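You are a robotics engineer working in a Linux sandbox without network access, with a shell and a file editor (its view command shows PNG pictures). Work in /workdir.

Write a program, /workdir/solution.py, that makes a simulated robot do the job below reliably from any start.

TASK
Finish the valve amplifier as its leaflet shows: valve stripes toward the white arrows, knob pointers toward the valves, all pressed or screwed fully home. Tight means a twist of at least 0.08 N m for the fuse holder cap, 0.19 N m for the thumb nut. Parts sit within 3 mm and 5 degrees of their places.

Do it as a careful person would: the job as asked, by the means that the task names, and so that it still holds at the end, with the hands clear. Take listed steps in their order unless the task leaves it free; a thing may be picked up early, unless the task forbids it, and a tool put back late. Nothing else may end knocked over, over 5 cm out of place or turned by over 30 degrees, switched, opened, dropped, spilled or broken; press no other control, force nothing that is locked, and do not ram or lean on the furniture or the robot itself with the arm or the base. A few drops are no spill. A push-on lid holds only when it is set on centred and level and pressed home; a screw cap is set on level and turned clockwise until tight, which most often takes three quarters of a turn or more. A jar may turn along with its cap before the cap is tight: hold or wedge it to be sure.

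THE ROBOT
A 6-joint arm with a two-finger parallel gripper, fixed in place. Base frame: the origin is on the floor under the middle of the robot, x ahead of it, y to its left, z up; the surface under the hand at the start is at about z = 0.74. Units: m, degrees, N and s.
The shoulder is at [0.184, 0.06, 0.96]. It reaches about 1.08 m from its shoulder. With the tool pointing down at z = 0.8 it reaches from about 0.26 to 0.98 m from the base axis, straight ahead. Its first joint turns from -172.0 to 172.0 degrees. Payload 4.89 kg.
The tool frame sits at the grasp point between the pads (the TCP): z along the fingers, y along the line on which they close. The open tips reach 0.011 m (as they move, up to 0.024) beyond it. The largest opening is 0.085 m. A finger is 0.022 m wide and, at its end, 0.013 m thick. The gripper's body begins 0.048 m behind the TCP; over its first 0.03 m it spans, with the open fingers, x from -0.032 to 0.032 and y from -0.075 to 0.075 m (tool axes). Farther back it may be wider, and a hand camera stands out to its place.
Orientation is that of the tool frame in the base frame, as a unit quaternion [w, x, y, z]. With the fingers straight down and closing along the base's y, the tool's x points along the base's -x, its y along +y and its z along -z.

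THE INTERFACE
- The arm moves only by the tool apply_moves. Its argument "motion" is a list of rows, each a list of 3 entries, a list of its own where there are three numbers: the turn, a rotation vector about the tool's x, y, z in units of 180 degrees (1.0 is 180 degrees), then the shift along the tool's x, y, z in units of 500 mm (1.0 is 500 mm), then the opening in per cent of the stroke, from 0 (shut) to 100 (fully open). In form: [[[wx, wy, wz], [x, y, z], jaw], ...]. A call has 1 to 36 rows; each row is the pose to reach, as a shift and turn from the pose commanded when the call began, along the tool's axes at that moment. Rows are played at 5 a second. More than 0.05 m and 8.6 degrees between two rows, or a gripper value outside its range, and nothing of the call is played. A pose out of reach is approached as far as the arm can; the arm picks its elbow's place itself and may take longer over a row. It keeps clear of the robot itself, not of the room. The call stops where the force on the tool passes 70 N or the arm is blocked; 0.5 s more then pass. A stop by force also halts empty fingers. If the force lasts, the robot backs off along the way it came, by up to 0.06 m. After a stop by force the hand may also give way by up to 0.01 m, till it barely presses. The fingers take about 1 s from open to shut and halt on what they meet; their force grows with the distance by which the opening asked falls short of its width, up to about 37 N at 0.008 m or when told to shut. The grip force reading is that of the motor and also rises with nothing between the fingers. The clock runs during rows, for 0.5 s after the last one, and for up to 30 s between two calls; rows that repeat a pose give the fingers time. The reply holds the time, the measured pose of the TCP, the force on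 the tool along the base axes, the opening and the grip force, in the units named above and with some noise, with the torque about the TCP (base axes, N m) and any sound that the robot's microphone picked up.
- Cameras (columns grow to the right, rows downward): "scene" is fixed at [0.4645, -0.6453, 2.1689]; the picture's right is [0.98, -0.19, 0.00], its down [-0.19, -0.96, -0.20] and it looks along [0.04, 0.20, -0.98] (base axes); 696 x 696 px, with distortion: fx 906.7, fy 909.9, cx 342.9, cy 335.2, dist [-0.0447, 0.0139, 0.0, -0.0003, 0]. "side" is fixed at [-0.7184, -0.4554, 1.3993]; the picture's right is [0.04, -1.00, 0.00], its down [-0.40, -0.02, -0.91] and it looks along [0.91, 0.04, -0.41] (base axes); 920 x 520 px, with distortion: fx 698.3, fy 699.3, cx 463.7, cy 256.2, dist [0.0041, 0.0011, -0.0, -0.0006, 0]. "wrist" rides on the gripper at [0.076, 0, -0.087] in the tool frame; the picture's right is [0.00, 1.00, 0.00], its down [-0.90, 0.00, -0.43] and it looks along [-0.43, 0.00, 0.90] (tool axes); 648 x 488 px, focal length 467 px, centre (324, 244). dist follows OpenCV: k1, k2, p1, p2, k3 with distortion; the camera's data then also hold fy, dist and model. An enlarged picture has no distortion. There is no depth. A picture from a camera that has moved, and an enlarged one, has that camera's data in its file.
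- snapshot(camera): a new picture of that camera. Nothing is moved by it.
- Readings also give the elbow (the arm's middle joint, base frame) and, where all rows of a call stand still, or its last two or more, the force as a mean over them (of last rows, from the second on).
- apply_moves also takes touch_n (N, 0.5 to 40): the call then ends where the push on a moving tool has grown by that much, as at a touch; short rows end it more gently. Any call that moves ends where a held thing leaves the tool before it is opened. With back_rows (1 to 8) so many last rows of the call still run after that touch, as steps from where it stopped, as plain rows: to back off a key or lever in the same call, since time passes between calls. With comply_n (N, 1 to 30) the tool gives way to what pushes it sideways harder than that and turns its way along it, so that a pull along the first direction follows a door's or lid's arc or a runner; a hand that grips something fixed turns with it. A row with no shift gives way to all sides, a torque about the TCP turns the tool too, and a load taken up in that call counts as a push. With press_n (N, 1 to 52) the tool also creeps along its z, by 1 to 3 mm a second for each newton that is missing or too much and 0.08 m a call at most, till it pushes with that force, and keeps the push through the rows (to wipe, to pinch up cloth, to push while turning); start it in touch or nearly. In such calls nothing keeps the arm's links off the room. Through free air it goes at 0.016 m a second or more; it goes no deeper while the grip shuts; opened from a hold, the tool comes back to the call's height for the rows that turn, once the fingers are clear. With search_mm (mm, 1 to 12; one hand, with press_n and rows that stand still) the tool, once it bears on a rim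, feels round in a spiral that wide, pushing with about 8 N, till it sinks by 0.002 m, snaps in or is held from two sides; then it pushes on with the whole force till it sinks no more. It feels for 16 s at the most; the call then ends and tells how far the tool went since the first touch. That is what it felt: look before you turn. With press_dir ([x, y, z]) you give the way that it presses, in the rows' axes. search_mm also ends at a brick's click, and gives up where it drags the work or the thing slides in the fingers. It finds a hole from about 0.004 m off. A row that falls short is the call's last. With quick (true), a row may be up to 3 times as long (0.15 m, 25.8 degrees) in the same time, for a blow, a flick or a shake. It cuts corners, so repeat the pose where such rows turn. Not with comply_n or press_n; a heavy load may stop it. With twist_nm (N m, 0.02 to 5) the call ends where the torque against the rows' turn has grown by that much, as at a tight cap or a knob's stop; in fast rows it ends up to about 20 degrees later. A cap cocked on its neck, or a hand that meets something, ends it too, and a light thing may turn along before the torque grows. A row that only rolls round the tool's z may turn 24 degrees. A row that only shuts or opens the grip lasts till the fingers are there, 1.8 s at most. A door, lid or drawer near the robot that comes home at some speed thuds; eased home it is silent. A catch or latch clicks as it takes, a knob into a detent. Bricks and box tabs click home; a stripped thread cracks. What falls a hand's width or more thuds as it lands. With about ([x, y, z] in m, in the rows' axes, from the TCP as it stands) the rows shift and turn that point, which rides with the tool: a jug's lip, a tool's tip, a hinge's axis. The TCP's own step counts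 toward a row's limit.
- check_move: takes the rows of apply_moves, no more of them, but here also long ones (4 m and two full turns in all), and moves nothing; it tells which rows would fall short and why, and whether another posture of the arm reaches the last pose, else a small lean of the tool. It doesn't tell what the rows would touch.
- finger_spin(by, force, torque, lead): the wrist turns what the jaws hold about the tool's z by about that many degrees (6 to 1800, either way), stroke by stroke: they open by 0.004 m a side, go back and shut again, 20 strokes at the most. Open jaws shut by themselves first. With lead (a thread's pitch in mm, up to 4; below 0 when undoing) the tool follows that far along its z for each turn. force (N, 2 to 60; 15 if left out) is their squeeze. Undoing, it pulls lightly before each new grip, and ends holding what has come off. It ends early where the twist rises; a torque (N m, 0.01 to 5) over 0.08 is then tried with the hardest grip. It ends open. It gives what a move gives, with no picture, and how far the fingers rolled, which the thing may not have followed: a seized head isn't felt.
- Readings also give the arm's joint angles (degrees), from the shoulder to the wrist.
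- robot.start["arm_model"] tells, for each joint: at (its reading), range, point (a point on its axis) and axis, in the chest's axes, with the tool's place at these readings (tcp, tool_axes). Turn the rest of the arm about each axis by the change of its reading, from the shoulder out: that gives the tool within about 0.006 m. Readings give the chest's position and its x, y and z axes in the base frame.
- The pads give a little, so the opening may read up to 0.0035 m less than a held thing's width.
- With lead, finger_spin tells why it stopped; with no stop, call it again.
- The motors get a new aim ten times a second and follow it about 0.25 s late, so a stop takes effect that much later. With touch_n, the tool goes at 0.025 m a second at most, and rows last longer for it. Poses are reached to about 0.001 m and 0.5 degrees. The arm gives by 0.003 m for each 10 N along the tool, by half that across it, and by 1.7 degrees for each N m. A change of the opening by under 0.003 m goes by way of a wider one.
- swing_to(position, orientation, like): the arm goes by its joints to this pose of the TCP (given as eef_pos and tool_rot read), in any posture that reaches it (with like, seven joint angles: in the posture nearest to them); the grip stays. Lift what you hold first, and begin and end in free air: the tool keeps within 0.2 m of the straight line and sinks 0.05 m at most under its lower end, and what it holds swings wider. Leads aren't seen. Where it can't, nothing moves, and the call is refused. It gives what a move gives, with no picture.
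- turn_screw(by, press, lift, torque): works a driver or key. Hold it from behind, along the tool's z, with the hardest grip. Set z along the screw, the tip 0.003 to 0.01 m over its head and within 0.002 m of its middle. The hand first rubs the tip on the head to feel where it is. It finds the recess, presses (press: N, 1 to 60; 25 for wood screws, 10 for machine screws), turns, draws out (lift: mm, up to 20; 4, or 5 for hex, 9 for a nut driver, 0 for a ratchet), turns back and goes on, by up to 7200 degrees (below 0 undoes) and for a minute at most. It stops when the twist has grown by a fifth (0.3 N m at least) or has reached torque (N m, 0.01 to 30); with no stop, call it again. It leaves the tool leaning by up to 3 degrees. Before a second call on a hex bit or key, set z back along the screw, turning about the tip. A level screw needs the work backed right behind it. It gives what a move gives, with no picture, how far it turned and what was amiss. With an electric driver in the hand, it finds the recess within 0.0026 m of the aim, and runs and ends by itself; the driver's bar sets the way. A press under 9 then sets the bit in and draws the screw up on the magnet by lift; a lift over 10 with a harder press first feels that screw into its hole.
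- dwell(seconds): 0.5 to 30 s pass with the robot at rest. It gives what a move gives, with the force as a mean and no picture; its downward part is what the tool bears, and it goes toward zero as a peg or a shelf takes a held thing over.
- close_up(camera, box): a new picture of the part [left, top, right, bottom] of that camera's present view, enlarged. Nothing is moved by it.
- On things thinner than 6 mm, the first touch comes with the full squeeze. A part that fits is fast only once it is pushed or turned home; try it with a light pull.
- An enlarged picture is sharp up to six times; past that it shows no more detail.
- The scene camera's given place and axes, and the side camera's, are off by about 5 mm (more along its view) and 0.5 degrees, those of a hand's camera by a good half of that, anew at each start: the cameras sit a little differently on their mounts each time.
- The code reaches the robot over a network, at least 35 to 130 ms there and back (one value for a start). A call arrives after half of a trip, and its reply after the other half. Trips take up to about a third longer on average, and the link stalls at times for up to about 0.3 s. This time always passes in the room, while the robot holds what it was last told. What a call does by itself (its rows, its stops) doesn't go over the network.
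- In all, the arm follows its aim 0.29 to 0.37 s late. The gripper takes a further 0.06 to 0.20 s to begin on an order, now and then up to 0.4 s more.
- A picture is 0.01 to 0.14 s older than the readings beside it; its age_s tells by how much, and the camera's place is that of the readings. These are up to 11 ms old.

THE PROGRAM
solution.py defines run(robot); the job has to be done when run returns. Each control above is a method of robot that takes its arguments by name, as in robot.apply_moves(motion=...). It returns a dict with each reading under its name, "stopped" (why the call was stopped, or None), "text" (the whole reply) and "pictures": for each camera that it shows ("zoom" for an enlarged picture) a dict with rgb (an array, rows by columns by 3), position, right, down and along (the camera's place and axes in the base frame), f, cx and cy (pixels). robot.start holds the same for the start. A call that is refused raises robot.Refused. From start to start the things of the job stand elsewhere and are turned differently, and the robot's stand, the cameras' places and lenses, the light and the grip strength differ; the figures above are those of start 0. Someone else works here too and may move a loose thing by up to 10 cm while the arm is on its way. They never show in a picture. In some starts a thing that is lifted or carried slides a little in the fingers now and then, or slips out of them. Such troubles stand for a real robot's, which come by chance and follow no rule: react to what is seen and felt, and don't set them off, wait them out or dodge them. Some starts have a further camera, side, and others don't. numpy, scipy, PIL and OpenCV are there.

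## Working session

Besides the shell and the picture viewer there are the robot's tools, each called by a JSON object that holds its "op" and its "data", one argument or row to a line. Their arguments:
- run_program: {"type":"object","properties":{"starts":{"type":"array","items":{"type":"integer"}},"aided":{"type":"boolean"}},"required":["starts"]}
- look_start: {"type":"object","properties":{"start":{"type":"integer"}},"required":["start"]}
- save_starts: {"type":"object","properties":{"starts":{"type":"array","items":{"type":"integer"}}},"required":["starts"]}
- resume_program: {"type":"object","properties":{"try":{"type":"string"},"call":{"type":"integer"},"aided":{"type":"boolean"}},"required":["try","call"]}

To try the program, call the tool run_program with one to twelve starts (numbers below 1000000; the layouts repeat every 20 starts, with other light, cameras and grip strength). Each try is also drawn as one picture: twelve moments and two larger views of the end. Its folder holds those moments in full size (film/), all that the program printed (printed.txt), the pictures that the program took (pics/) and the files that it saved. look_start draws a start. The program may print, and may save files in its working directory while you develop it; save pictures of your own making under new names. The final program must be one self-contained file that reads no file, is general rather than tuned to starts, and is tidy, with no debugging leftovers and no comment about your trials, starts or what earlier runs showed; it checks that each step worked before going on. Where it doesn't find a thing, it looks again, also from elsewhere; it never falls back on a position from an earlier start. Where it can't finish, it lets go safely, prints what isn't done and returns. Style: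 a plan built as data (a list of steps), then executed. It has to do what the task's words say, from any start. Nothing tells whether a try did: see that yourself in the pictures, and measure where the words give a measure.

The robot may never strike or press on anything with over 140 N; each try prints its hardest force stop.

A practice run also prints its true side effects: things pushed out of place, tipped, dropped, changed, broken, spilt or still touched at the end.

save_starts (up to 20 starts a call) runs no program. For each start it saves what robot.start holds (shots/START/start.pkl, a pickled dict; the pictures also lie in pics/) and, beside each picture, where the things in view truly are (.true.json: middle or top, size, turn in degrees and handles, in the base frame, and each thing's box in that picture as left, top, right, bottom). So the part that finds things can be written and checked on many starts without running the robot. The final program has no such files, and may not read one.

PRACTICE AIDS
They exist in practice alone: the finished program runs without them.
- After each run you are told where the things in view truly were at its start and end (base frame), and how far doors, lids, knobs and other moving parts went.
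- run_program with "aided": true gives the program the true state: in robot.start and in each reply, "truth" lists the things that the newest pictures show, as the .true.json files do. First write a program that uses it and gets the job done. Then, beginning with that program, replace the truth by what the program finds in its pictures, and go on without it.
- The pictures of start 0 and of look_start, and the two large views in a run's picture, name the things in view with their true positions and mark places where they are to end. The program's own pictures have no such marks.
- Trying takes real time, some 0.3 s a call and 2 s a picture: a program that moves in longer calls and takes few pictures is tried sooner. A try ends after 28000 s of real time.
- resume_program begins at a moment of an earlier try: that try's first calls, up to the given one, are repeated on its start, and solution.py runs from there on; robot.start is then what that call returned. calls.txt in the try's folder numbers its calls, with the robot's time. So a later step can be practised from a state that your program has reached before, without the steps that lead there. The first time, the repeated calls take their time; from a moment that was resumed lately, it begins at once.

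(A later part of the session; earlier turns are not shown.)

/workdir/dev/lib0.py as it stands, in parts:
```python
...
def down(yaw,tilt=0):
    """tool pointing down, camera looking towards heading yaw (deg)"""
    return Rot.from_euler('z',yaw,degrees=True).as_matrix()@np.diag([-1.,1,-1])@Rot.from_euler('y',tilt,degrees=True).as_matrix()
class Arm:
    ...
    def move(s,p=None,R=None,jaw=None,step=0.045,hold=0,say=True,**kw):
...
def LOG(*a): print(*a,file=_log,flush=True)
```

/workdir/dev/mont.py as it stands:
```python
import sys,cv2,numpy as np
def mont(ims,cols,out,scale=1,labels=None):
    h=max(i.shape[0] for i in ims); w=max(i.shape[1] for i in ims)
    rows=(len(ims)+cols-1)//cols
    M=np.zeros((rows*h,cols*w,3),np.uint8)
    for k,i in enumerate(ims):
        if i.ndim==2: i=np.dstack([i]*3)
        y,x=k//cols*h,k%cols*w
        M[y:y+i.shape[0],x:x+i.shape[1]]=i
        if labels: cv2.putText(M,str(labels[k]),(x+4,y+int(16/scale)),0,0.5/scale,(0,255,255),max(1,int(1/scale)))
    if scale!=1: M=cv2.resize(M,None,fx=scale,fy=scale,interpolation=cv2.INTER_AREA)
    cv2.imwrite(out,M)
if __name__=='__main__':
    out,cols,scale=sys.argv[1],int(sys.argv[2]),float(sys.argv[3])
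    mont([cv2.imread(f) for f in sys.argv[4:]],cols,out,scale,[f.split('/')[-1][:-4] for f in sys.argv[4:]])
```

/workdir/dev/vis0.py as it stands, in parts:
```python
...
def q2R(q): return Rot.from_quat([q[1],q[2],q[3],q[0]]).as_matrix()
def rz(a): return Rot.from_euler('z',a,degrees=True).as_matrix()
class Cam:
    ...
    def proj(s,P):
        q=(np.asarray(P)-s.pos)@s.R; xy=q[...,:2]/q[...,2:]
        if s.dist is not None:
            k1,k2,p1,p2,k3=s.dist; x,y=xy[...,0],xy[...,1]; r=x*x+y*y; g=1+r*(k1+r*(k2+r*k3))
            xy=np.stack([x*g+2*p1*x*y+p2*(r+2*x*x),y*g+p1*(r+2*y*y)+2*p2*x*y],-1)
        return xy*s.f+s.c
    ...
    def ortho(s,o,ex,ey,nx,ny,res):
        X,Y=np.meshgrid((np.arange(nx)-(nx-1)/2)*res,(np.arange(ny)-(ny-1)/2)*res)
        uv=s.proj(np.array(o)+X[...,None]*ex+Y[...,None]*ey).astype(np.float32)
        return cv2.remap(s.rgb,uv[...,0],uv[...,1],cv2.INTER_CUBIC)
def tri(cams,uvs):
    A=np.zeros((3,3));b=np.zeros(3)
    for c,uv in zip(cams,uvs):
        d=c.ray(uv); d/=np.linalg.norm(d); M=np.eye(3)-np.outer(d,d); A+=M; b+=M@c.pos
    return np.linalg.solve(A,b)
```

View /tmp/a.png

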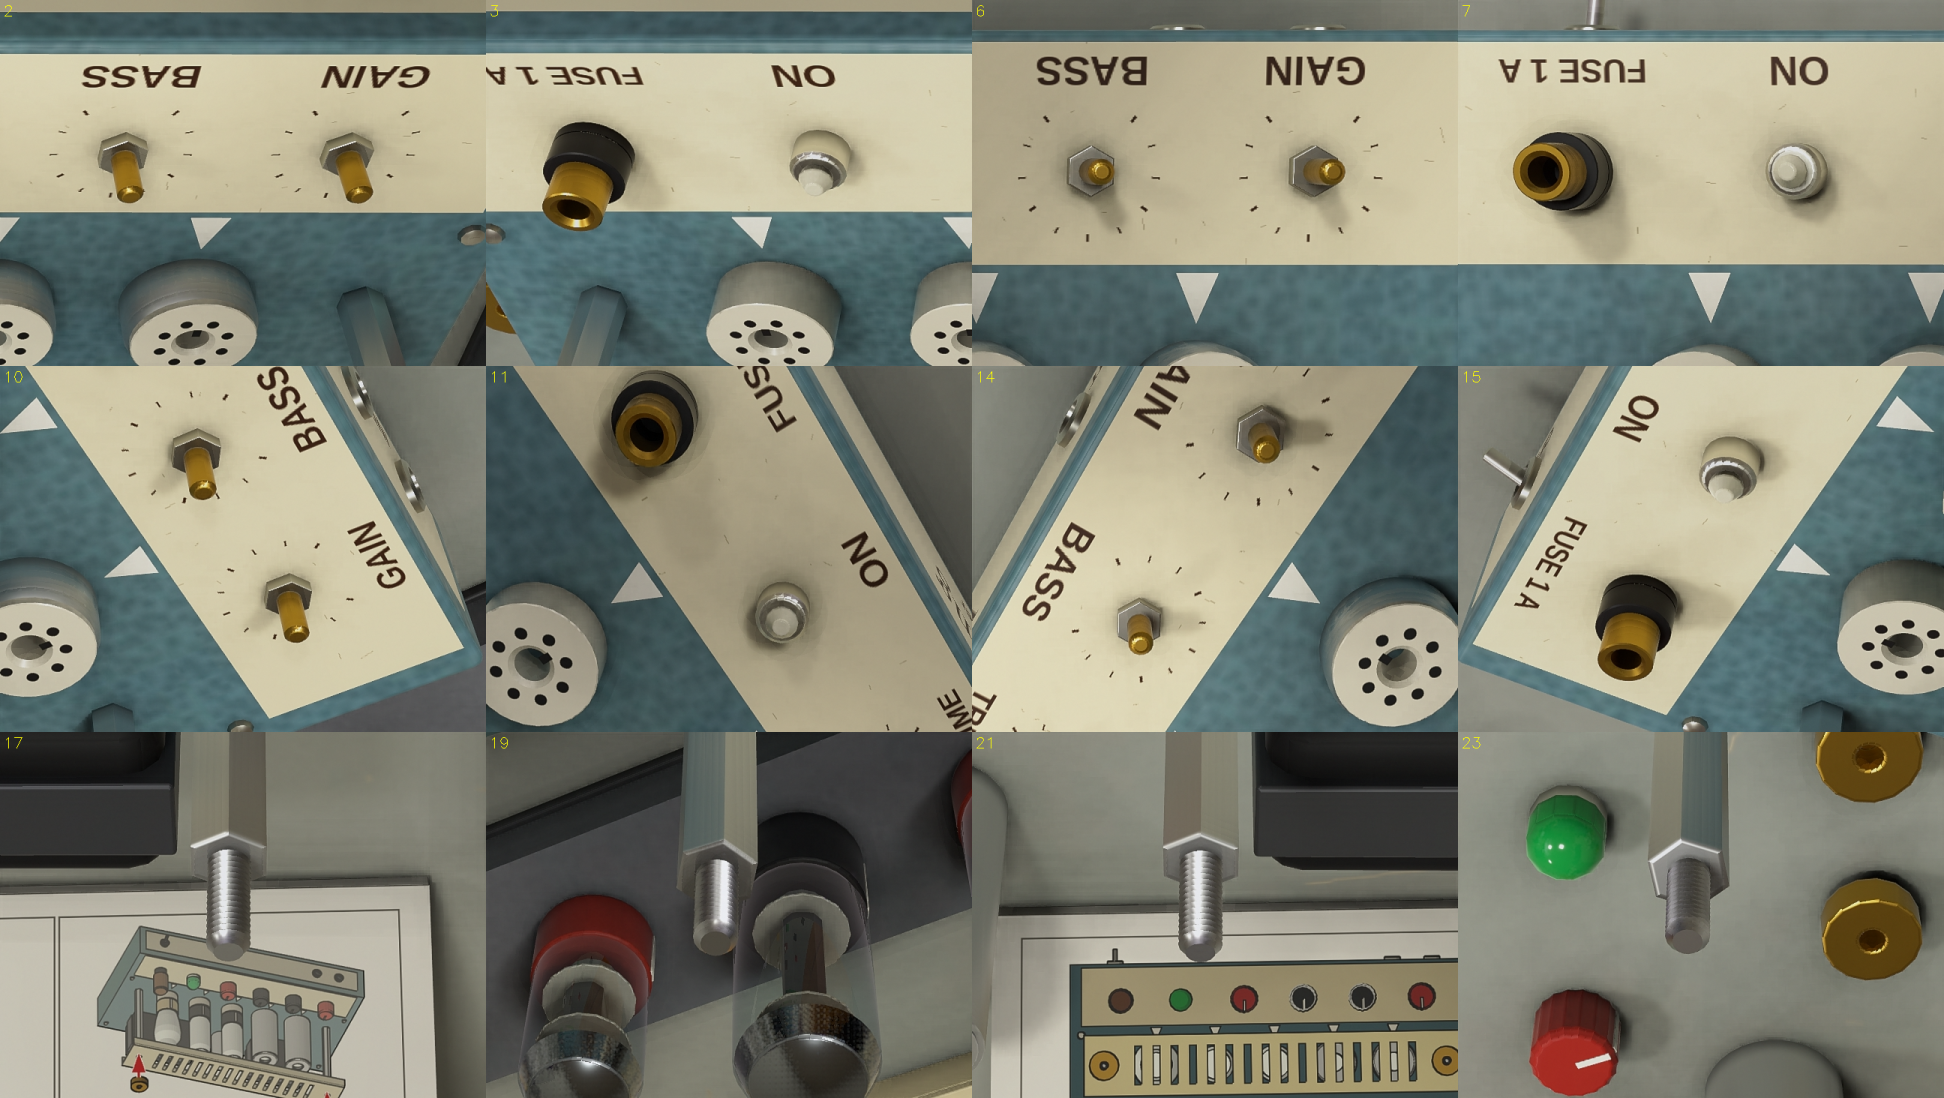

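View /tmp/b.png

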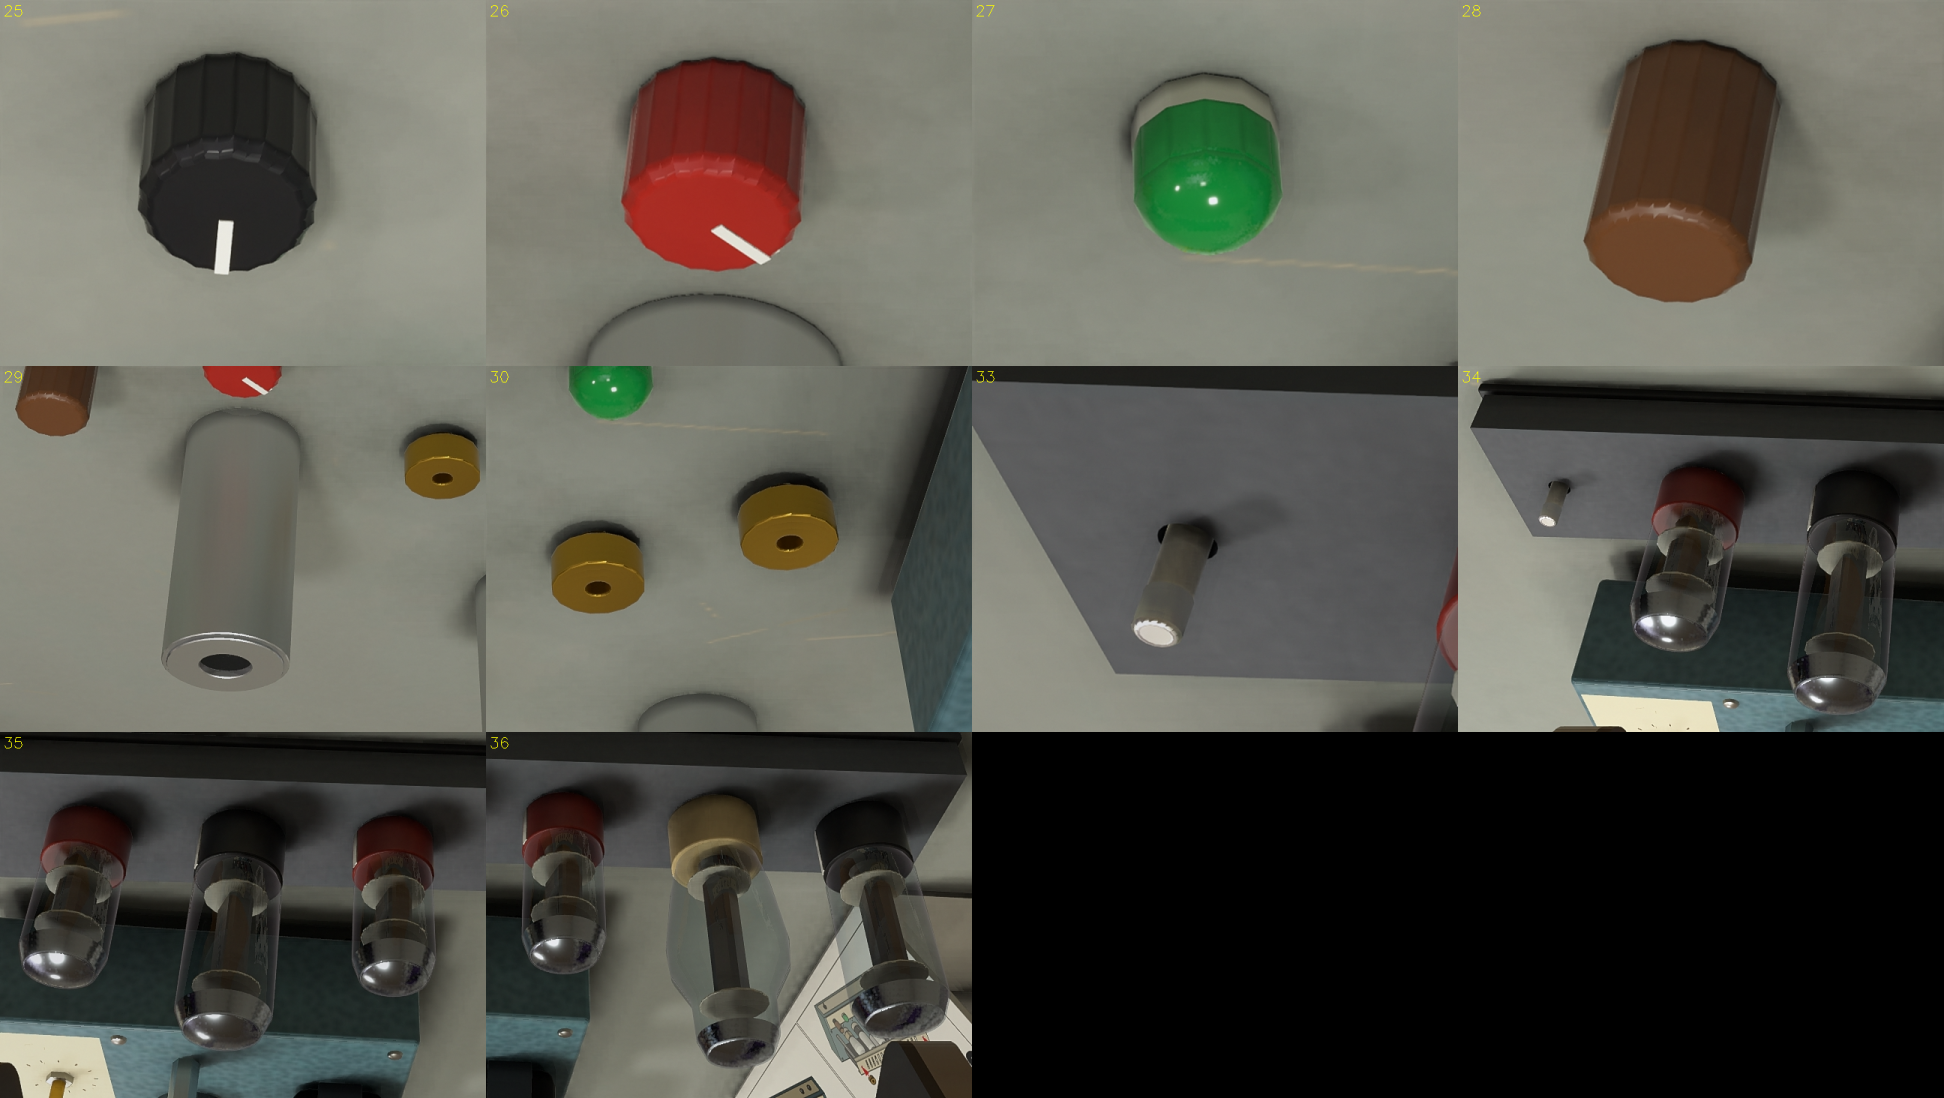

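```bash
cd /workdir/dev; cat > tri1.py <<'EOF'
from vis0 import *
from mont import mont
M=pickle.load(open('../runs/005_start3/meta.pkl','rb')); x=np.load('x3.npy')
cams=[Cam(m,x[:6] if m['cam']=='wrist' else np.zeros(6)) for m in M]
C=np.r_[x[6:8],0.74];Rc=rz(x[9])
def T(name,*o):
    cs=[cams[i] for i,_,_ in o]; uv=[((u%486+.5)/.75-.5,(v%366+.5)/.75-.5) for _,u,v in o]
    P=tri(cs,uv); print(name,(Rc.T@(P-C)*1000).round(1),np.round([np.linalg.norm(c.proj(P)-u) for c,u in zip(cs,uv)],1))
if __name__=='__main__':
  T('gain top',(2,359,194),(6,1333,171),(10,296,633),(14,1266,450))
  T('bass top',(2,130,194),(6,1100,171),(10,203,490),(14,1140,643))
  T('fuse top',(3,573,209),(7,1543,172),(11,647,436),(15,1626,659))
  T('lamp top',(3,813,189),(7,1790,171),(11,782,622),(15,1723,491))
  T('arrow1',(2,200,249),(6,1196,322),(10,105,576),(14,1320,603))
  T('postL top',(17,228,952),(19,714,941))
  T('postL sh',(17,228,855),(19,718,872))
  T('postR top',(21,1200,953),(23,1687,941))
  T('corner',(10,269,717),(10,269,717),(2,0,0)) 
  # side-on orthos with mm grid
  def side(i,P,w,h,res=0.0002,zc=None):
    c=cams[i]; P=np.array(P,float); d=P-c.pos; d[2]=0; d/=np.linalg.norm(d); ex=np.cross(d,[0,0,1])
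    im=c.ortho(P,ex,np.array([0,0,-1.]),int(w/res),int(h/res),res)[...,::-1].copy()
    im=np.clip((im/255.)**0.7*255,0,255).astype(np.uint8)
    for z in np.arange(np.ceil((P[2]-h/2)*100),(P[2]+h/2)*100):
        y=int(round((P[2]-z/100)/res+im.shape[0]/2)); cv2.line(im,(0,y),(im.shape[1],y),(0,255,0),1); cv2.putText(im,'%d'%(z*10-740),(0,y),0,.4,(0,255,255))
    for k in range(-3,4):
        xx=int(im.shape[1]/2+k*0.01/res); cv2.line(im,(xx,0),(xx,im.shape[0]),(255,100,0),1)
    return im
  ims=[side(34,[.532,-.048,.80],.06,.15),side(35,[.588,-.05,.80],.06,.15),side(36,[.7,-.056,.80],.06,.15),side(29,[.581,-.643,.79],.06,.15),side(33,[.48,-.045,.76],.03,.06,.0001),side(17,C+Rc@[-.15,0,.19],.03,.06,.0001)]
  mont(ims,6,'/tmp/a.png')
  mont([M[i]['rgb'][...,::-1] for i in (37,38,39,42,43,44)],3,'/tmp/b.png',0.7)
EOF
python3 tri1.py
```

```text
gain top [-129.8  -57.1   76. ] [0.3 1.7 0.9 0.8]
bass top [-77.8 -57.2  76. ] [0.4 1.6 0.4 0.8]
fuse top [134.7 -57.1  80.8] [0.9 0.7 1.1 0.8]
lamp top [ 81.9 -57.3  73.7] [4.5 3.1 4.3 1.6]
arrow1 [-103.8  -21.4   62.2] [1.1 1.2 1.3 1.8]
postL top [-149.9   -0.   202.6] [1.6 1.7]
postL sh [-150.    -0.4  186.1] [0.5 0.5]
postR top [150.    0.3 202.6] [0.4 0.4]
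corner [-62.4 -83.1 125.9] [217.7 217.7 422.7]
```

View /tmp/a.png

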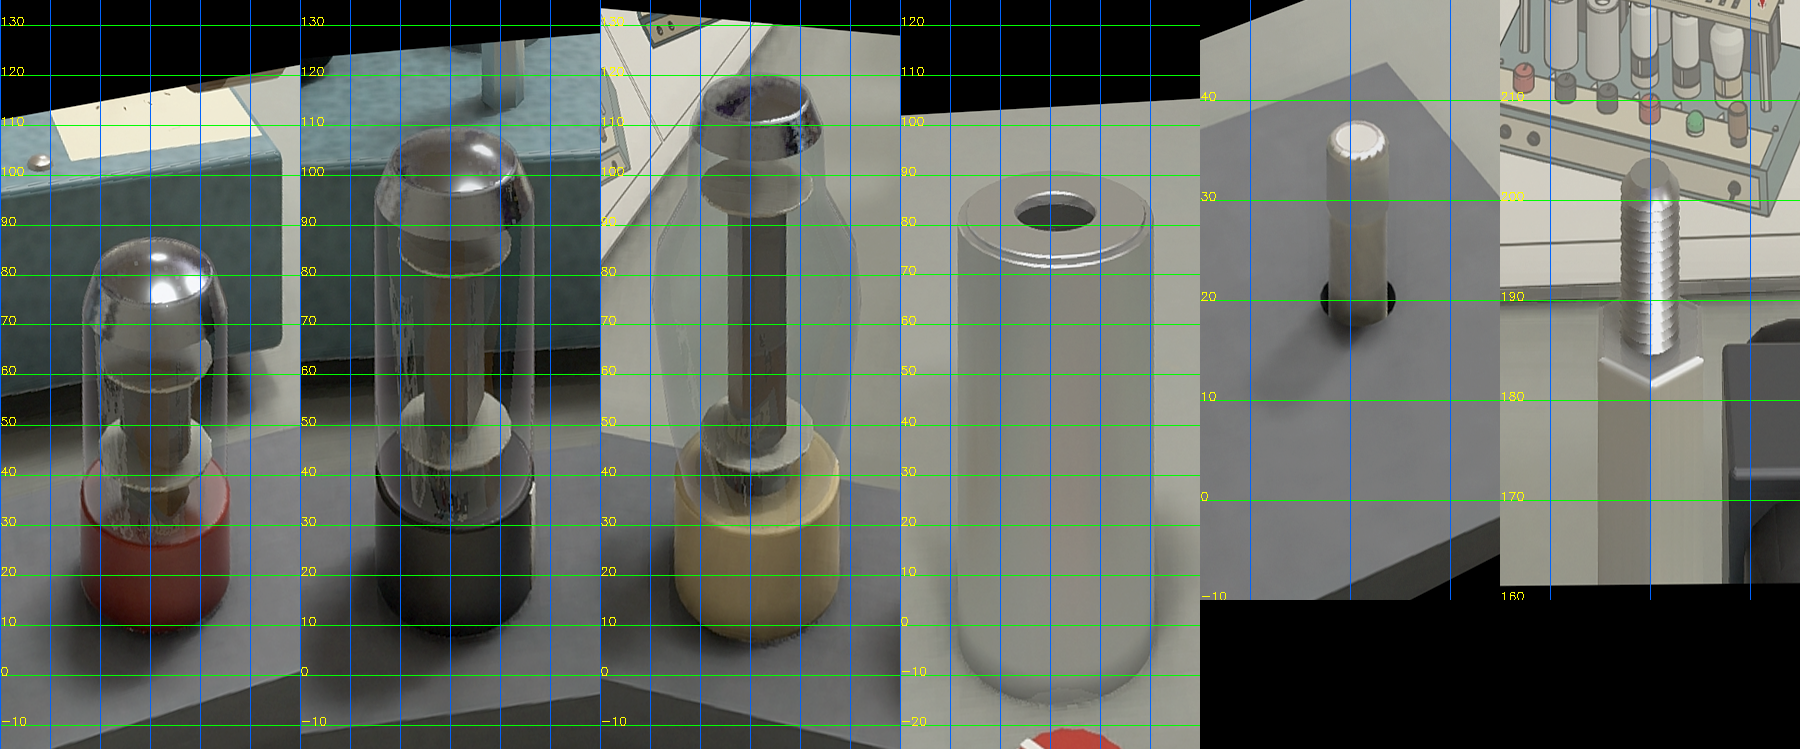

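View /tmp/b.png

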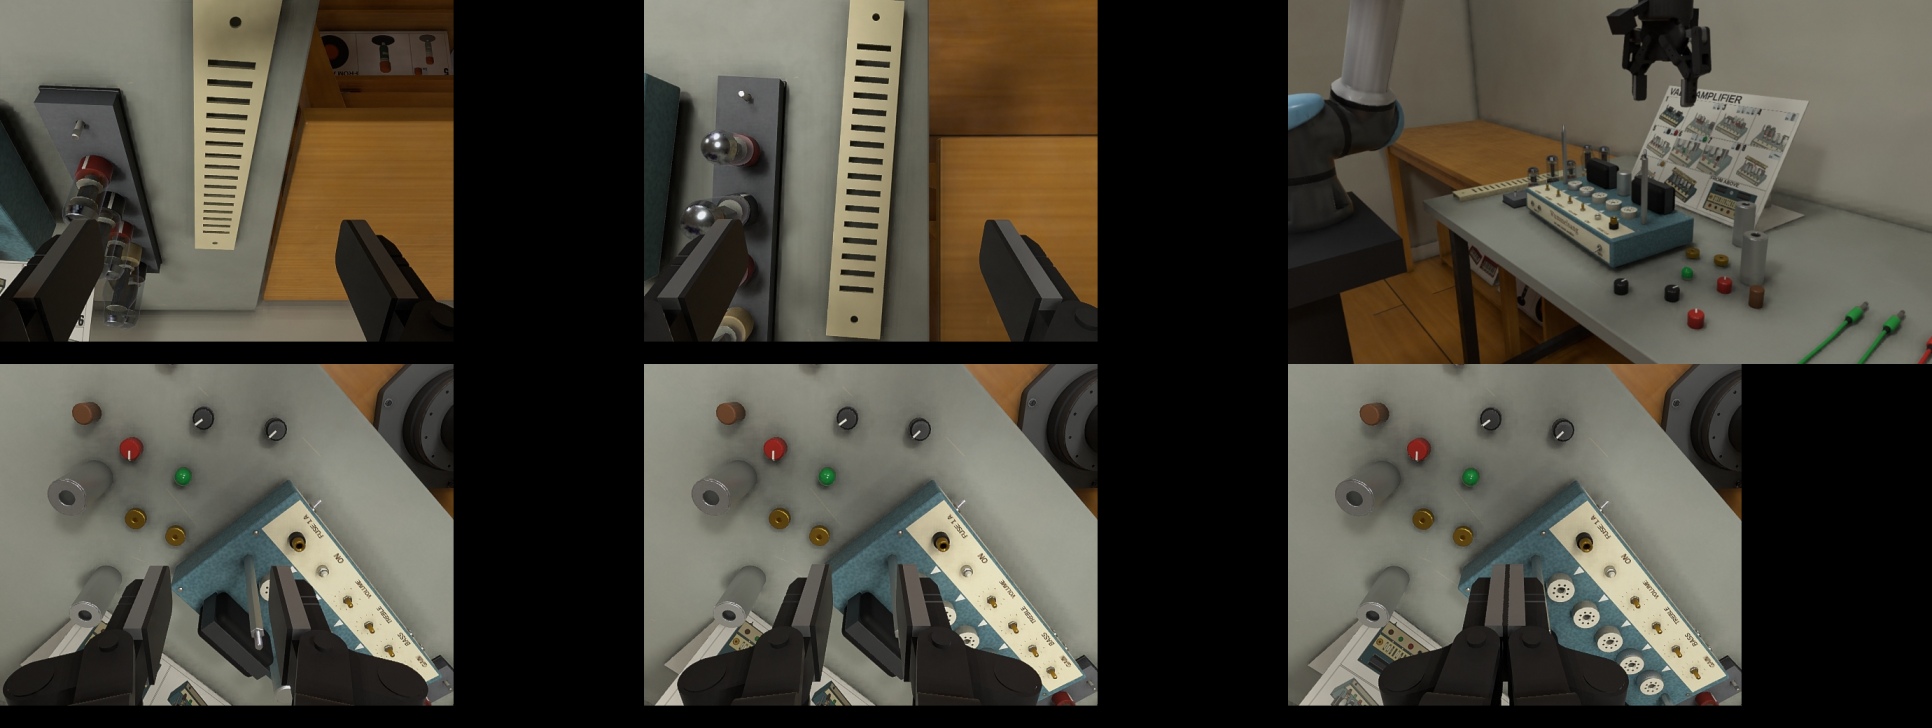

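```bash
cd /workdir; cat dev/lib0.py > solution.py; cat >> solution.py <<'EOF'
def run(robot):
    a=Arm(robot)
    meta=[]; last={}
    def snap(box=None,cam='wrist',tag=''):
        r=robot.snapshot(camera=cam) if box is None else robot.close_up(camera=cam,box=box)
        p=list(r['pictures'].values())[0]
        meta.append(dict(p,pos=a.r['eef_pos'],rot=a.r['tool_rot'],box=box,tag=tag,cam=cam,w=a.r['gripper_width']))
        if box is None: last[cam]=p
    def zoom(pt,size,tag,cam='wrist'):
        p=last[cam]; d=np.array(pt)-p['position']; z=d@p['along']
        u=p['cx']+p['f']*(d@p['right'])/z; v=p['cy']+p['f']*(d@p['down'])/z; h=p['f']*size/z/2
        try: snap([int(u-h),max(0,int(v-h)),int(u+h),int(v+h)],cam,tag)
        except robot.Refused as e: LOG(tag,e)
    a.move([0.33,-0.62,1.05],down(0))
    a.move([0.33,-0.62,0.92],down(0))
    snap(cam='side')
    s=last['side']; head=np.degrees(np.arctan2(*(a.p-s['position'])[1::-1])); LOG(s['position'],head)
    for jaw in (100,50,30,0):
        a.move(R=down(head),jaw=jaw,hold=8); zoom(a.p+[0,0,0.09],0.26,'grip','side'); snap(tag='grip'); snap([162,244,486,488],tag='gz')
    a.move(R=down(head-90),hold=2,jaw=30); zoom(a.p+[0,0,0.09],0.26,'grip','side')
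    a.move([0.42,-0.3,1.0],down(0),hold=2)
    p0=a.cp.copy()
    for ax in (2,0,1):
        for d in list(np.arange(1,21)*0.25)+list(np.arange(19,-1,-1)*0.25):
            a.move(p0+np.eye(3)[ax]*d/1000,say=False); LOG('ramp',ax,d,((a.p-p0)*1000).round(1),a.r['joint angles'])
    for k in range(6):
        a.move(say=False); LOG('still',((a.p-p0)*1000).round(1))
    for k in range(4):
        a.move(p0+[0,0,0.1],say=False); LOG('up',((a.p-a.cp)*1000).round(1))
        a.move(p0+[0,0,0.01],say=False); LOG('dn',((a.p-a.cp)*1000).round(1))
        for d in (8,6,4,2,0):
            a.move(p0+[0,0,d/1000],say=False); LOG('  dn',((a.p-a.cp)*1000).round(1))
    pickle.dump(meta,open('meta.pkl','wb'))
EOF
```

```text
(no output)
```

{"op": "run_program", "data": {
  "starts": [3]
}}

```text
start 3: the program ran to its end; ended at 163 s after 176 calls; force stops 0; side effects: none; picture: runs/006_start3/film.png
truly, at the start (base frame, m): amplifier chassis middle [0.539, -0.305, 0.841], turned -97.0 degrees; fuse middle [0.48, -0.045, 0.76], turned -93.0 degrees; valve guard middle [0.549, 0.069, 0.747], turned -4.0 degrees; short preamp valve middle [0.532, -0.048, 0.785], turned -78.0 degrees; valve shield can middle [0.581, -0.643, 0.782], turned -94.0 degrees; short preamp valve middle [0.644, -0.053, 0.785], turned -113.0 degrees; valve shield can middle [0.695, -0.551, 0.782], turned -117.0 degrees; tall power valve middle [0.588, -0.05, 0.796], turned -118.0 degrees; tall power valve middle [0.756, -0.059, 0.796], turned -83.0 degrees; bulbous rectifier valve middle [0.7, -0.056, 0.802], turned -63.0 degrees; pointer knob middle [0.522, -0.631, 0.749], turned -57.0 degrees; pointer knob middle [0.394, -0.524, 0.749], turned -93.0 degrees; pointer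 knob middle [0.44, -0.591, 0.749], turned -103.0 degrees; pointer knob middle [0.414, -0.659, 0.749], turned -52.0 degrees; lamp jewel middle [0.507, -0.566, 0.75], turned -63.0 degrees; fuse holder cap middle [0.521, -0.688, 0.755], turned -109.0 degrees
truly, at the end (base frame, m): amplifier chassis middle [0.539, -0.305, 0.841], turned -97.0 degrees; fuse middle [0.48, -0.045, 0.76], turned -93.0 degrees; valve guard middle [0.549, 0.069, 0.747], turned -4.0 degrees; short preamp valve middle [0.532, -0.048, 0.785], turned -78.0 degrees; valve shield can middle [0.581, -0.643, 0.782], turned -94.0 degrees; short preamp valve middle [0.644, -0.053, 0.785], turned -113.0 degrees; valve shield can middle [0.695, -0.551, 0.782], turned -117.0 degrees; tall power valve middle [0.588, -0.05, 0.796], turned -118.0 degrees; tall power valve middle [0.756, -0.059, 0.796], turned -83.0 degrees; bulbous rectifier valve middle [0.7, -0.056, 0.802], turned -63.0 degrees; pointer knob middle [0.522, -0.631, 0.749], turned -57.0 degrees; pointer knob middle [0.394, -0.524, 0.749], turned -93.0 degrees; pointer knob middle [0.44, -0.591, 0.749], turned -103.0 degrees; pointer knob middle [0.414, -0.659, 0.749], turned -52.0 degrees; lamp jewel middle [0.507, -0.566, 0.75], turned -63.0 degrees; fuse holder cap middle [0.521, -0.688, 0.755], turned -109.0 degrees
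```

```bash
cd /workdir; d=$(ls -d runs/* | tail -1); grep -v '^t ' $d/log.txt | sed 's/ramp //; s/\] \[.*//; s/  */ /g' | paste - - - - ; cd dev; python3 - <<EOF
from vis0 import *
from mont import mont
M=pickle.load(open('../$d/meta.pkl','rb'))
ims=[]
for m in M:
    if m['cam']=='side' and m['tag']=='grip':
        c=Cam(m); P=np.array(m['pos']); R=q2R(m['rot']); d=P-c.pos
        ex=R[:,1] if abs(R[:,1]@d)<abs(R[:,0]@d) else R[:,0]
        res=0.0004; w=.2;h=.24; O=P+[0,0,0.085]
        im=c.ortho(O,ex,np.array([0,0,-1.]),int(w/res),int(h/res),res)[...,::-1].copy()
        im=np.clip((im/255.)**0.5*255,0,255).astype(np.uint8)
        for z in range(-20,200,20):
            y=int(round((0.085-z/1000)/res+im.shape[0]/2)); cv2.line(im,(0,y),(im.shape[1],y),(0,255,0),1); cv2.putText(im,'%d'%z,(0,y),0,.4,(0,255,255))
        for k in range(-4,5):
            xx=int(im.shape[1]/2+k*0.02/res); cv2.line(im,(xx,0),(xx,im.shape[0]),(255,100,0),1)
        ims.append(im)
mont(ims,3,'/tmp/a.png')
EOF
```

```text
[-0.0482 -1.0051 1.1278] 45.47363231709753	2 0.25 [ 2.2 -0.3 1. 	2 0.5 [ 1.3 -0.3 0.8	2 0.75 [ 0.1 -0.3 0.8
2 1.0 [ 0.1 -0.3 0.7	2 1.25 [-0.1 -0.5 1.9	2 1.5 [-0.1 -0.5 1.9	2 1.75 [-0.1 -0.5 1.9
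2 2.0 [-0.2 -0.2 2.9	2 2.25 [-0.2 -0.2 2.9	2 2.5 [-0.2 -0.2 2.9	2 2.75 [-0.9 -0.3 3.1
2 3.0 [-0.1 -0.6 2.9	2 3.25 [-0.9 -0.3 2.9	2 3.5 [-0.9 -0.3 2.8	2 3.75 [-1. -0.1 3.9
2 4.0 [ 0.1 -0.3 4.9	2 4.25 [ 0.1 -0.4 4.9	2 4.5 [ 0.1 -0.2 6.1	2 4.75 [ 0.1 -0.2 6.1
2 5.0 [ 0.1 -0.2 6.1	2 4.75 [ 0.1 -0.2 6.1	2 4.5 [ 1.1 -0.4 4.9	2 4.25 [ 1. -0.4 5. 
2 4.0 [ 1. -0.3 4.1	2 3.75 [ 0. -0.2 3. 	2 3.5 [ 0. -0.2 3. 	2 3.25 [ 0. -0.2 3. 
2 3.0 [0.2 0.6 1.9	2 2.75 [ 0. -0.3 1.7	2 2.5 [ 0. -0.3 1.8	2 2.25 [ 0. -0.3 1.8
2 2.0 [0. 0.9 1.9	2 1.75 [1. 0.6 0.8	2 1.5 [0. 0.5 0.9	2 1.25 [0. 0.7 1.9
2 1.0 [0.8 0.7 0.9	2 0.75 [0.8 0.7 1. 	2 0.5 [0.8 0.7 1. 	2 0.25 [0.8 0.7 1. 
2 0.0 [ 0.8 -0.3 -0.1	0 0.25 [-0.1 -0.4 -0.1	0 0.5 [ 1. -0.4 1.1	0 0.75 [ 0.9 -0.4 -0.2
0 1.0 [ 0.9 -0.4 -0.1	0 1.25 [ 1.1 -0.4 -1. 	0 1.5 [ 1.9 -0.3 -0.9	0 1.75 [ 1.9 -0.3 -0.9
0 2.0 [ 1.9 -0.3 -0.9	0 2.25 [ 1.9 -0.3 -0.9	0 2.5 [ 2.9 0.6 -1.1	0 2.75 [ 2.9 0.6 -1.1
0 3.0 [ 3.1 0.7 -0.2	0 3.25 [ 3.1 0.7 -0.2	0 3.5 [ 4.1 -0.4 -0.9	0 3.75 [ 4.2 -0.3 -0.1
0 4.0 [ 4.2 -0.3 -0.1	0 4.25 [ 4.2 -0.3 -0.1	0 4.5 [ 4.2 -0.3 -0.1	0 4.75 [ 4.2 -0.3 -0.1
0 5.0 [ 4.2 -0.3 -0.1	0 4.75 [ 4.2 -0.3 -0.1	0 4.5 [ 4.2 -0.3 -0.1	0 4.25 [ 4.2 -0.3 -0.1
0 4.0 [ 4.2 -0.3 -0.1	0 3.75 [ 4.1 -0.3 1. 	0 3.5 [ 4.1 -0.3 1. 	0 3.25 [ 3. -0.4 0.1
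0 3.0 [ 3.1 -0.4 0.1	0 2.75 [ 3. -0.4 0.1	0 2.5 [ 3. -0.4 0.1	0 2.25 [ 2.9 -1.2 -0.2
0 2.0 [ 2.1 -1.4 0. 	0 1.75 [ 2.1 -1.4 -0.1	0 1.5 [ 2.1 -1.4 -0.1	0 1.25 [ 0.8 -1.1 0. 
0 1.0 [ 0.9 -0.4 1. 	0 0.75 [ 0.9 -0.4 0.9	0 0.5 [-0.2 -0.3 1.1	0 0.25 [ 0. -0.4 -0.4
0 0.0 [ 0. -0.4 -0.3	1 0.25 [ 0. -0.3 -0.3	1 0.5 [ 0. -0.4 -0.3	1 0.75 [ 0.1 0.7 -0.2
1 1.0 [ 0.1 0.6 -0.2	1 1.25 [ 0.1 0.6 -0.2	1 1.5 [ 0.1 0.6 -0.2	1 1.75 [-1.1 1.6 0. 
1 2.0 [-0.1 1.7 -0.3	1 2.25 [-0.1 2.6 0.1	1 2.5 [-1.1 2.6 0. 	1 2.75 [-1.1 2.6 0. 
1 3.0 [-1.1 2.6 -0.1	1 3.25 [-0.1 2.6 -1.1	1 3.5 [0. 3.7 0.2	1 3.75 [0. 3.6 0.1
1 4.0 [0. 3.6 0.1	1 4.25 [0. 3.6 0.1	1 4.5 [0. 3.6 0.1	1 4.75 [-1.1 4.6 0. 
1 5.0 [-1.1 4.6 0. 	1 4.75 [-1.1 4.6 0. 	1 4.5 [-1. 4.6 1.3	1 4.25 [-0.9 3.6 1. 
1 4.0 [-0.9 3.7 1. 	1 3.75 [-0.9 2.6 -0.1	1 3.5 [-0.9 2.7 0. 	1 3.25 [-0.9 2.7 0. 
1 3.0 [0.1 2.7 0.2	1 2.75 [ 0.2 2.5 -1. 	1 2.5 [0. 2.7 0.3	1 2.25 [0.2 1.4 0.1
1 2.0 [0.2 1.5 0.1	1 1.75 [0.2 1.4 0.1	1 1.5 [0.2 1.4 0.1	1 1.25 [0.2 1.4 0.1
1 1.0 [ 0.2 0.6 -0.8	1 0.75 [ 0.2 0.6 -0.8	1 0.5 [ 0.1 -0.5 0.2	1 0.25 [0. 0.6 0.3
1 0.0 [ 0.1 -0.5 0. 	still [ 0.1 -0.5 0.1]	still [ 0.1 -0.5 0.1]	still [ 0.1 -0.5 0.1]
still [ 0.1 -0.5 0.1]	still [ 0.1 -0.5 0.1]	still [ 0.1 -0.5 0.1]	up [-0.4 -3.3 -0.4]
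dn [-0.6 -1.5 -2.3]	 dn [ 0.2 -1.9 -0.9]	 dn [-0.4 -0.9 -0.5]	 dn [ 0.8 0.1 -0.6]
 dn [-0.4 0.1 -1.5]	 dn [ 0.3 0.2 -1.5]	up [-0.9 -0.6 1.3]	dn [-2.2 -0.5 -0.4]
 dn [-2.2 -0.3 -0.1]	 dn [-1. -0.6 -0.3]	 dn [-0.9 -0.4 0.5]	 dn [-0.8 -0.5 -0.5]
 dn [-0.9 -0.5 -0.8]	up [-0.8 0.8 -1.4]	dn [-1. 1.7 -0.6]	 dn [-1.1 1.7 -0.5]
 dn [-1.1 0.5 -0.3]	 dn [-1. -0.4 -0.7]	 dn [-1. -0.5 -0.5]	 dn [-0.9 -0.4 0.5]
up [-2.2 2.4 1.7]	dn [-3.7 -0.9 -1.7]	 dn [-2.7 -0.8 -0.9]	 dn [-1.5 0.1 0. ]
 dn [-0.6 0.2 -0.5]	 dn [-0.8 -0.1 0.2]	 dn [-0.9 0.1 -1. ]	
```

View /tmp/a.png

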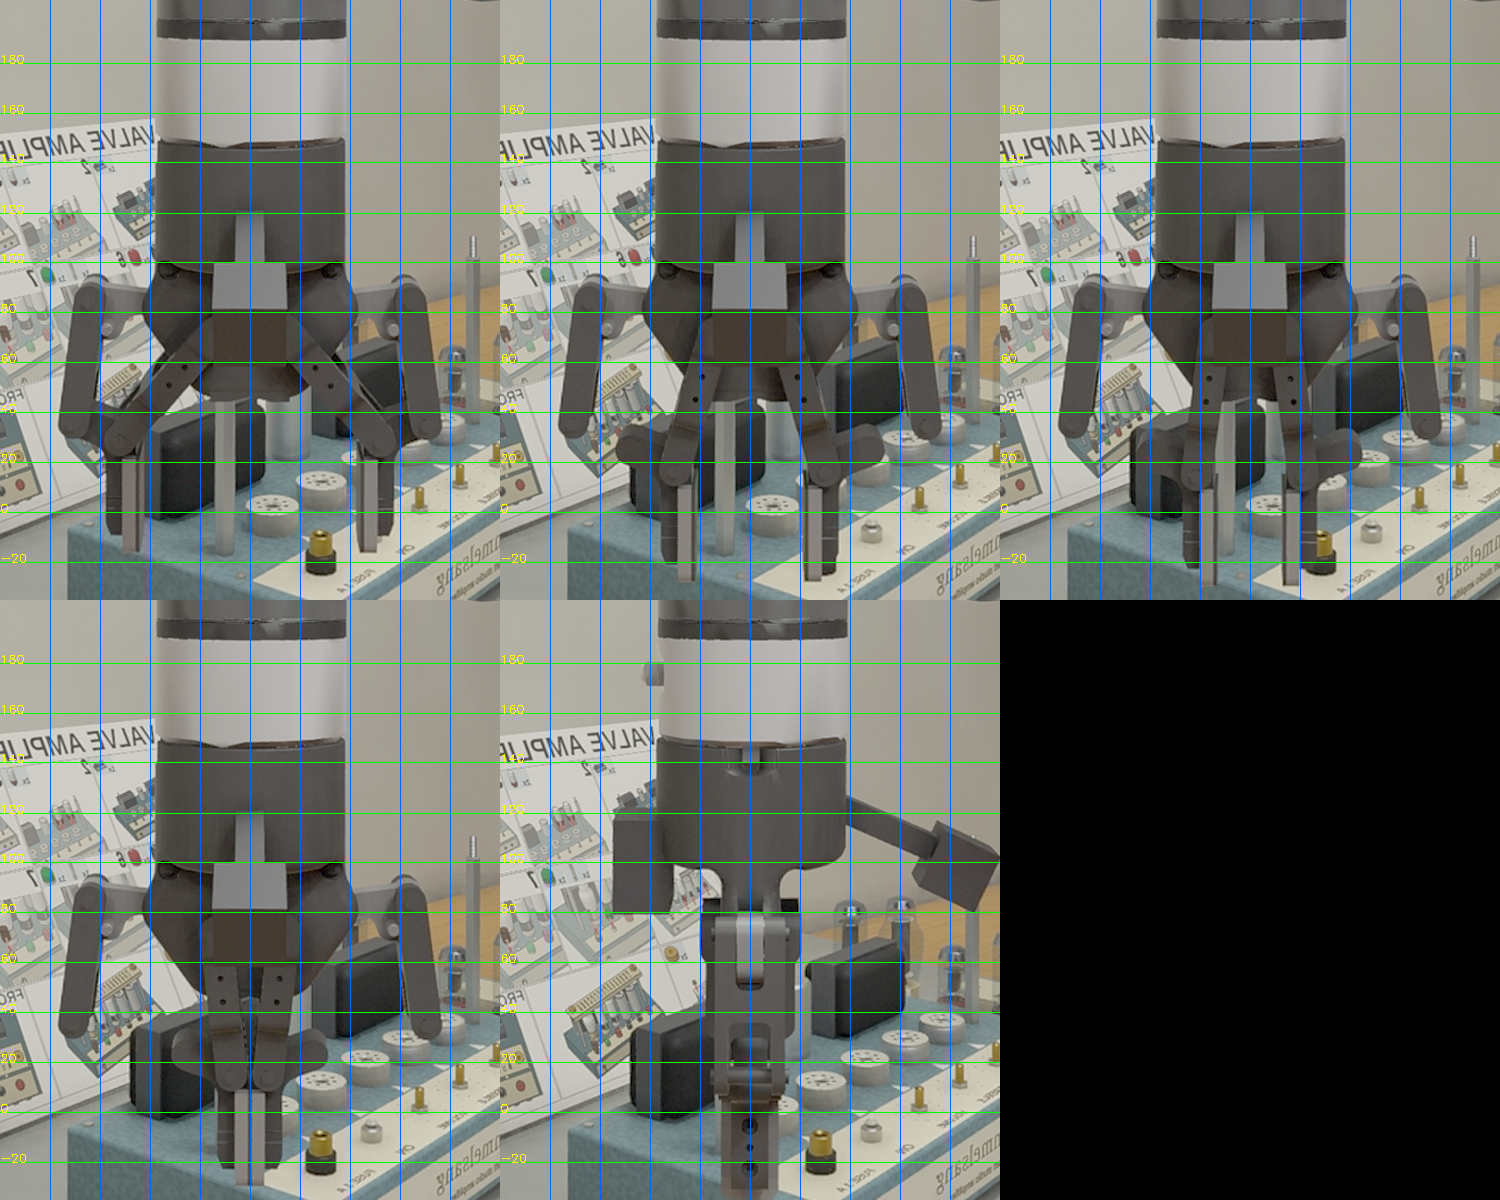

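```bash
cd /workdir/dev; python3 - <<'EOF'
from vis0 import *
from mont import mont
a=np.radians(25.45); Mt=np.array([[0,1,0],[-np.cos(a),0,-np.sin(a)],[-np.sin(a),0,np.cos(a)]]).T
rows=[];A=[];b=[]
for run in ('004','005','006'):
    for m in pickle.load(open(f'../runs/{run}_start3/meta.pkl','rb')):
        if m['box'] is None and m.get('cam','wrist')=='wrist':
            c=Cam(m); R=c.R@Mt.T; rows.append((c.pos,R,np.array(m['pos']),q2R(m['rot'])))
            A.append(np.hstack([R,np.eye(3)])); b.append(c.pos-m['pos'])
s=np.linalg.lstsq(np.vstack(A),np.concatenate(b),rcond=None)[0]; print(s*1000)
for p,R,e,Re in rows[::2]:
    t=p-R@s[:3]; print((t*1000).round(1),((e-t)*1000).round(1),Rot.from_matrix(Re@R.T).as_rotvec(degrees=True).round(2))
M=pickle.load(open('../runs/004_start3/meta.pkl','rb')); x=np.load('x3.npy'); C=np.r_[x[6:8],0.74];Rc=rz(x[9])
cams=[Cam(m,x[:6]) for m in M]
def T(name,*o):
    cs=[cams[i] for i,_,_ in o]; uv=[(u%648,v%488) for _,u,v in o]
    P=tri(cs,uv); print(name,(Rc.T@(P-C)*1000).round(1),np.round([np.linalg.norm(c.proj(P)-u) for c,u in zip(cs,uv)],1))
T('capacitor',(0,332,356),(2,977,343),(4,1520,291),(6,424,759))
T('trafoR top inner front',(0,267,358),(2,900,341),(4,1522,227))
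T('trafoR top inner back',(0,267,384),(2,900,375),(4,1483,227))
ims=[]
for i,z in ((2,0.062),(2,0.125)):
    im=cams[i].ortho(C+[0,0,z],Rc[:,0],-Rc[:,1],1000,600,0.0004)[...,::-1].copy()
    for k in range(-20,21,2):
        cv2.line(im,(500+k*25,0),(500+k*25,600),(0,255,0) if k%10==0 else (0,120,0),1); cv2.line(im,(0,300+k*25),(1000,300+k*25),(0,255,0) if k%10==0 else (0,120,0),1)
    ims.append(im)
mont(ims,2,'/tmp/a.png')
EOF
```

```text
[ 76.316   -0.0146 -86.8089  -0.7725  -0.4079  -0.1466]
[ 459.1 -295.1 1028. ] [0.8 0.3 0.3] [ 0.01 -0.03 -0.06]
[ 529.3 -383.  1028.1] [1.1 0.1 0.2] [-0.    0.01 -0.06]
[ 508.3 -165.8 1000. ] [0.8 0.4 0.1] [ 0.04 -0.06 -0.03]
[ 373.4 -375.1 1026.8] [1.1 0.4 0.1] [-0.06  0.    0.01]
[ 540.   -42.7 1020.4] [0.7 0.6 0. ] [-0.03 -0.05 -0.05]
[501.    7.6 995.5] [ 0.6  0.4 -0. ] [-0.01 -0.01 -0.04]
[ 331.3 -278.9  993.1] [0.7 0.3 0.2] [-0.04  0.    0.08]
[ 433.2 -396.1 1030.5] [0.8 0.4 0.3] [-0.07 -0.01  0.05]
[ 463.7 -145.6 1047.9] [0.8 0.8 0. ] [-0.1  -0.05 -0.04]
[ 427.6 -444.4 1046.6] [0.7 0.7 0.1] [-0.03  0.04 -0.1 ]
[ 327.8 -569.2  951.8] [0.7 0.3 0.3] [ 0.01  0.03 -0.02]
[637.3 111.8 949.4] [ 0.7  0.2 -0. ] [-0.02 -0.08 -0.04]
[578.8  71.4 970.3] [0.7 0.3 0.1] [-0.05 -0.04  0.08]
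[ 449.7 -550.8 1049.3] [0.7 0.4 0.2] [-0.03  0.02 -0.02]
[ 448.7 -550.8 1049.4] [0.8 0.5 0.1] [-0.01  0.02 -0.04]
[ 329.9 -620.4  919.3] [0.8 0.4 0.1] [-0.   -0.   -0.06]
[ 329.9 -620.4  919.3] [0.8 0.4 0.1] [-0.01 -0.01 -0.06]
capacitor [ -7.9  68.7 107.3] [3.8 1.5 1.6 2.7]
trafoR top inner front [ 38.7  65.4 110.4] [1.6 4.6 3.6]
trafoR top inner back [ 39.1  87.8 111.5] [0.8 2.3 1.7]
```

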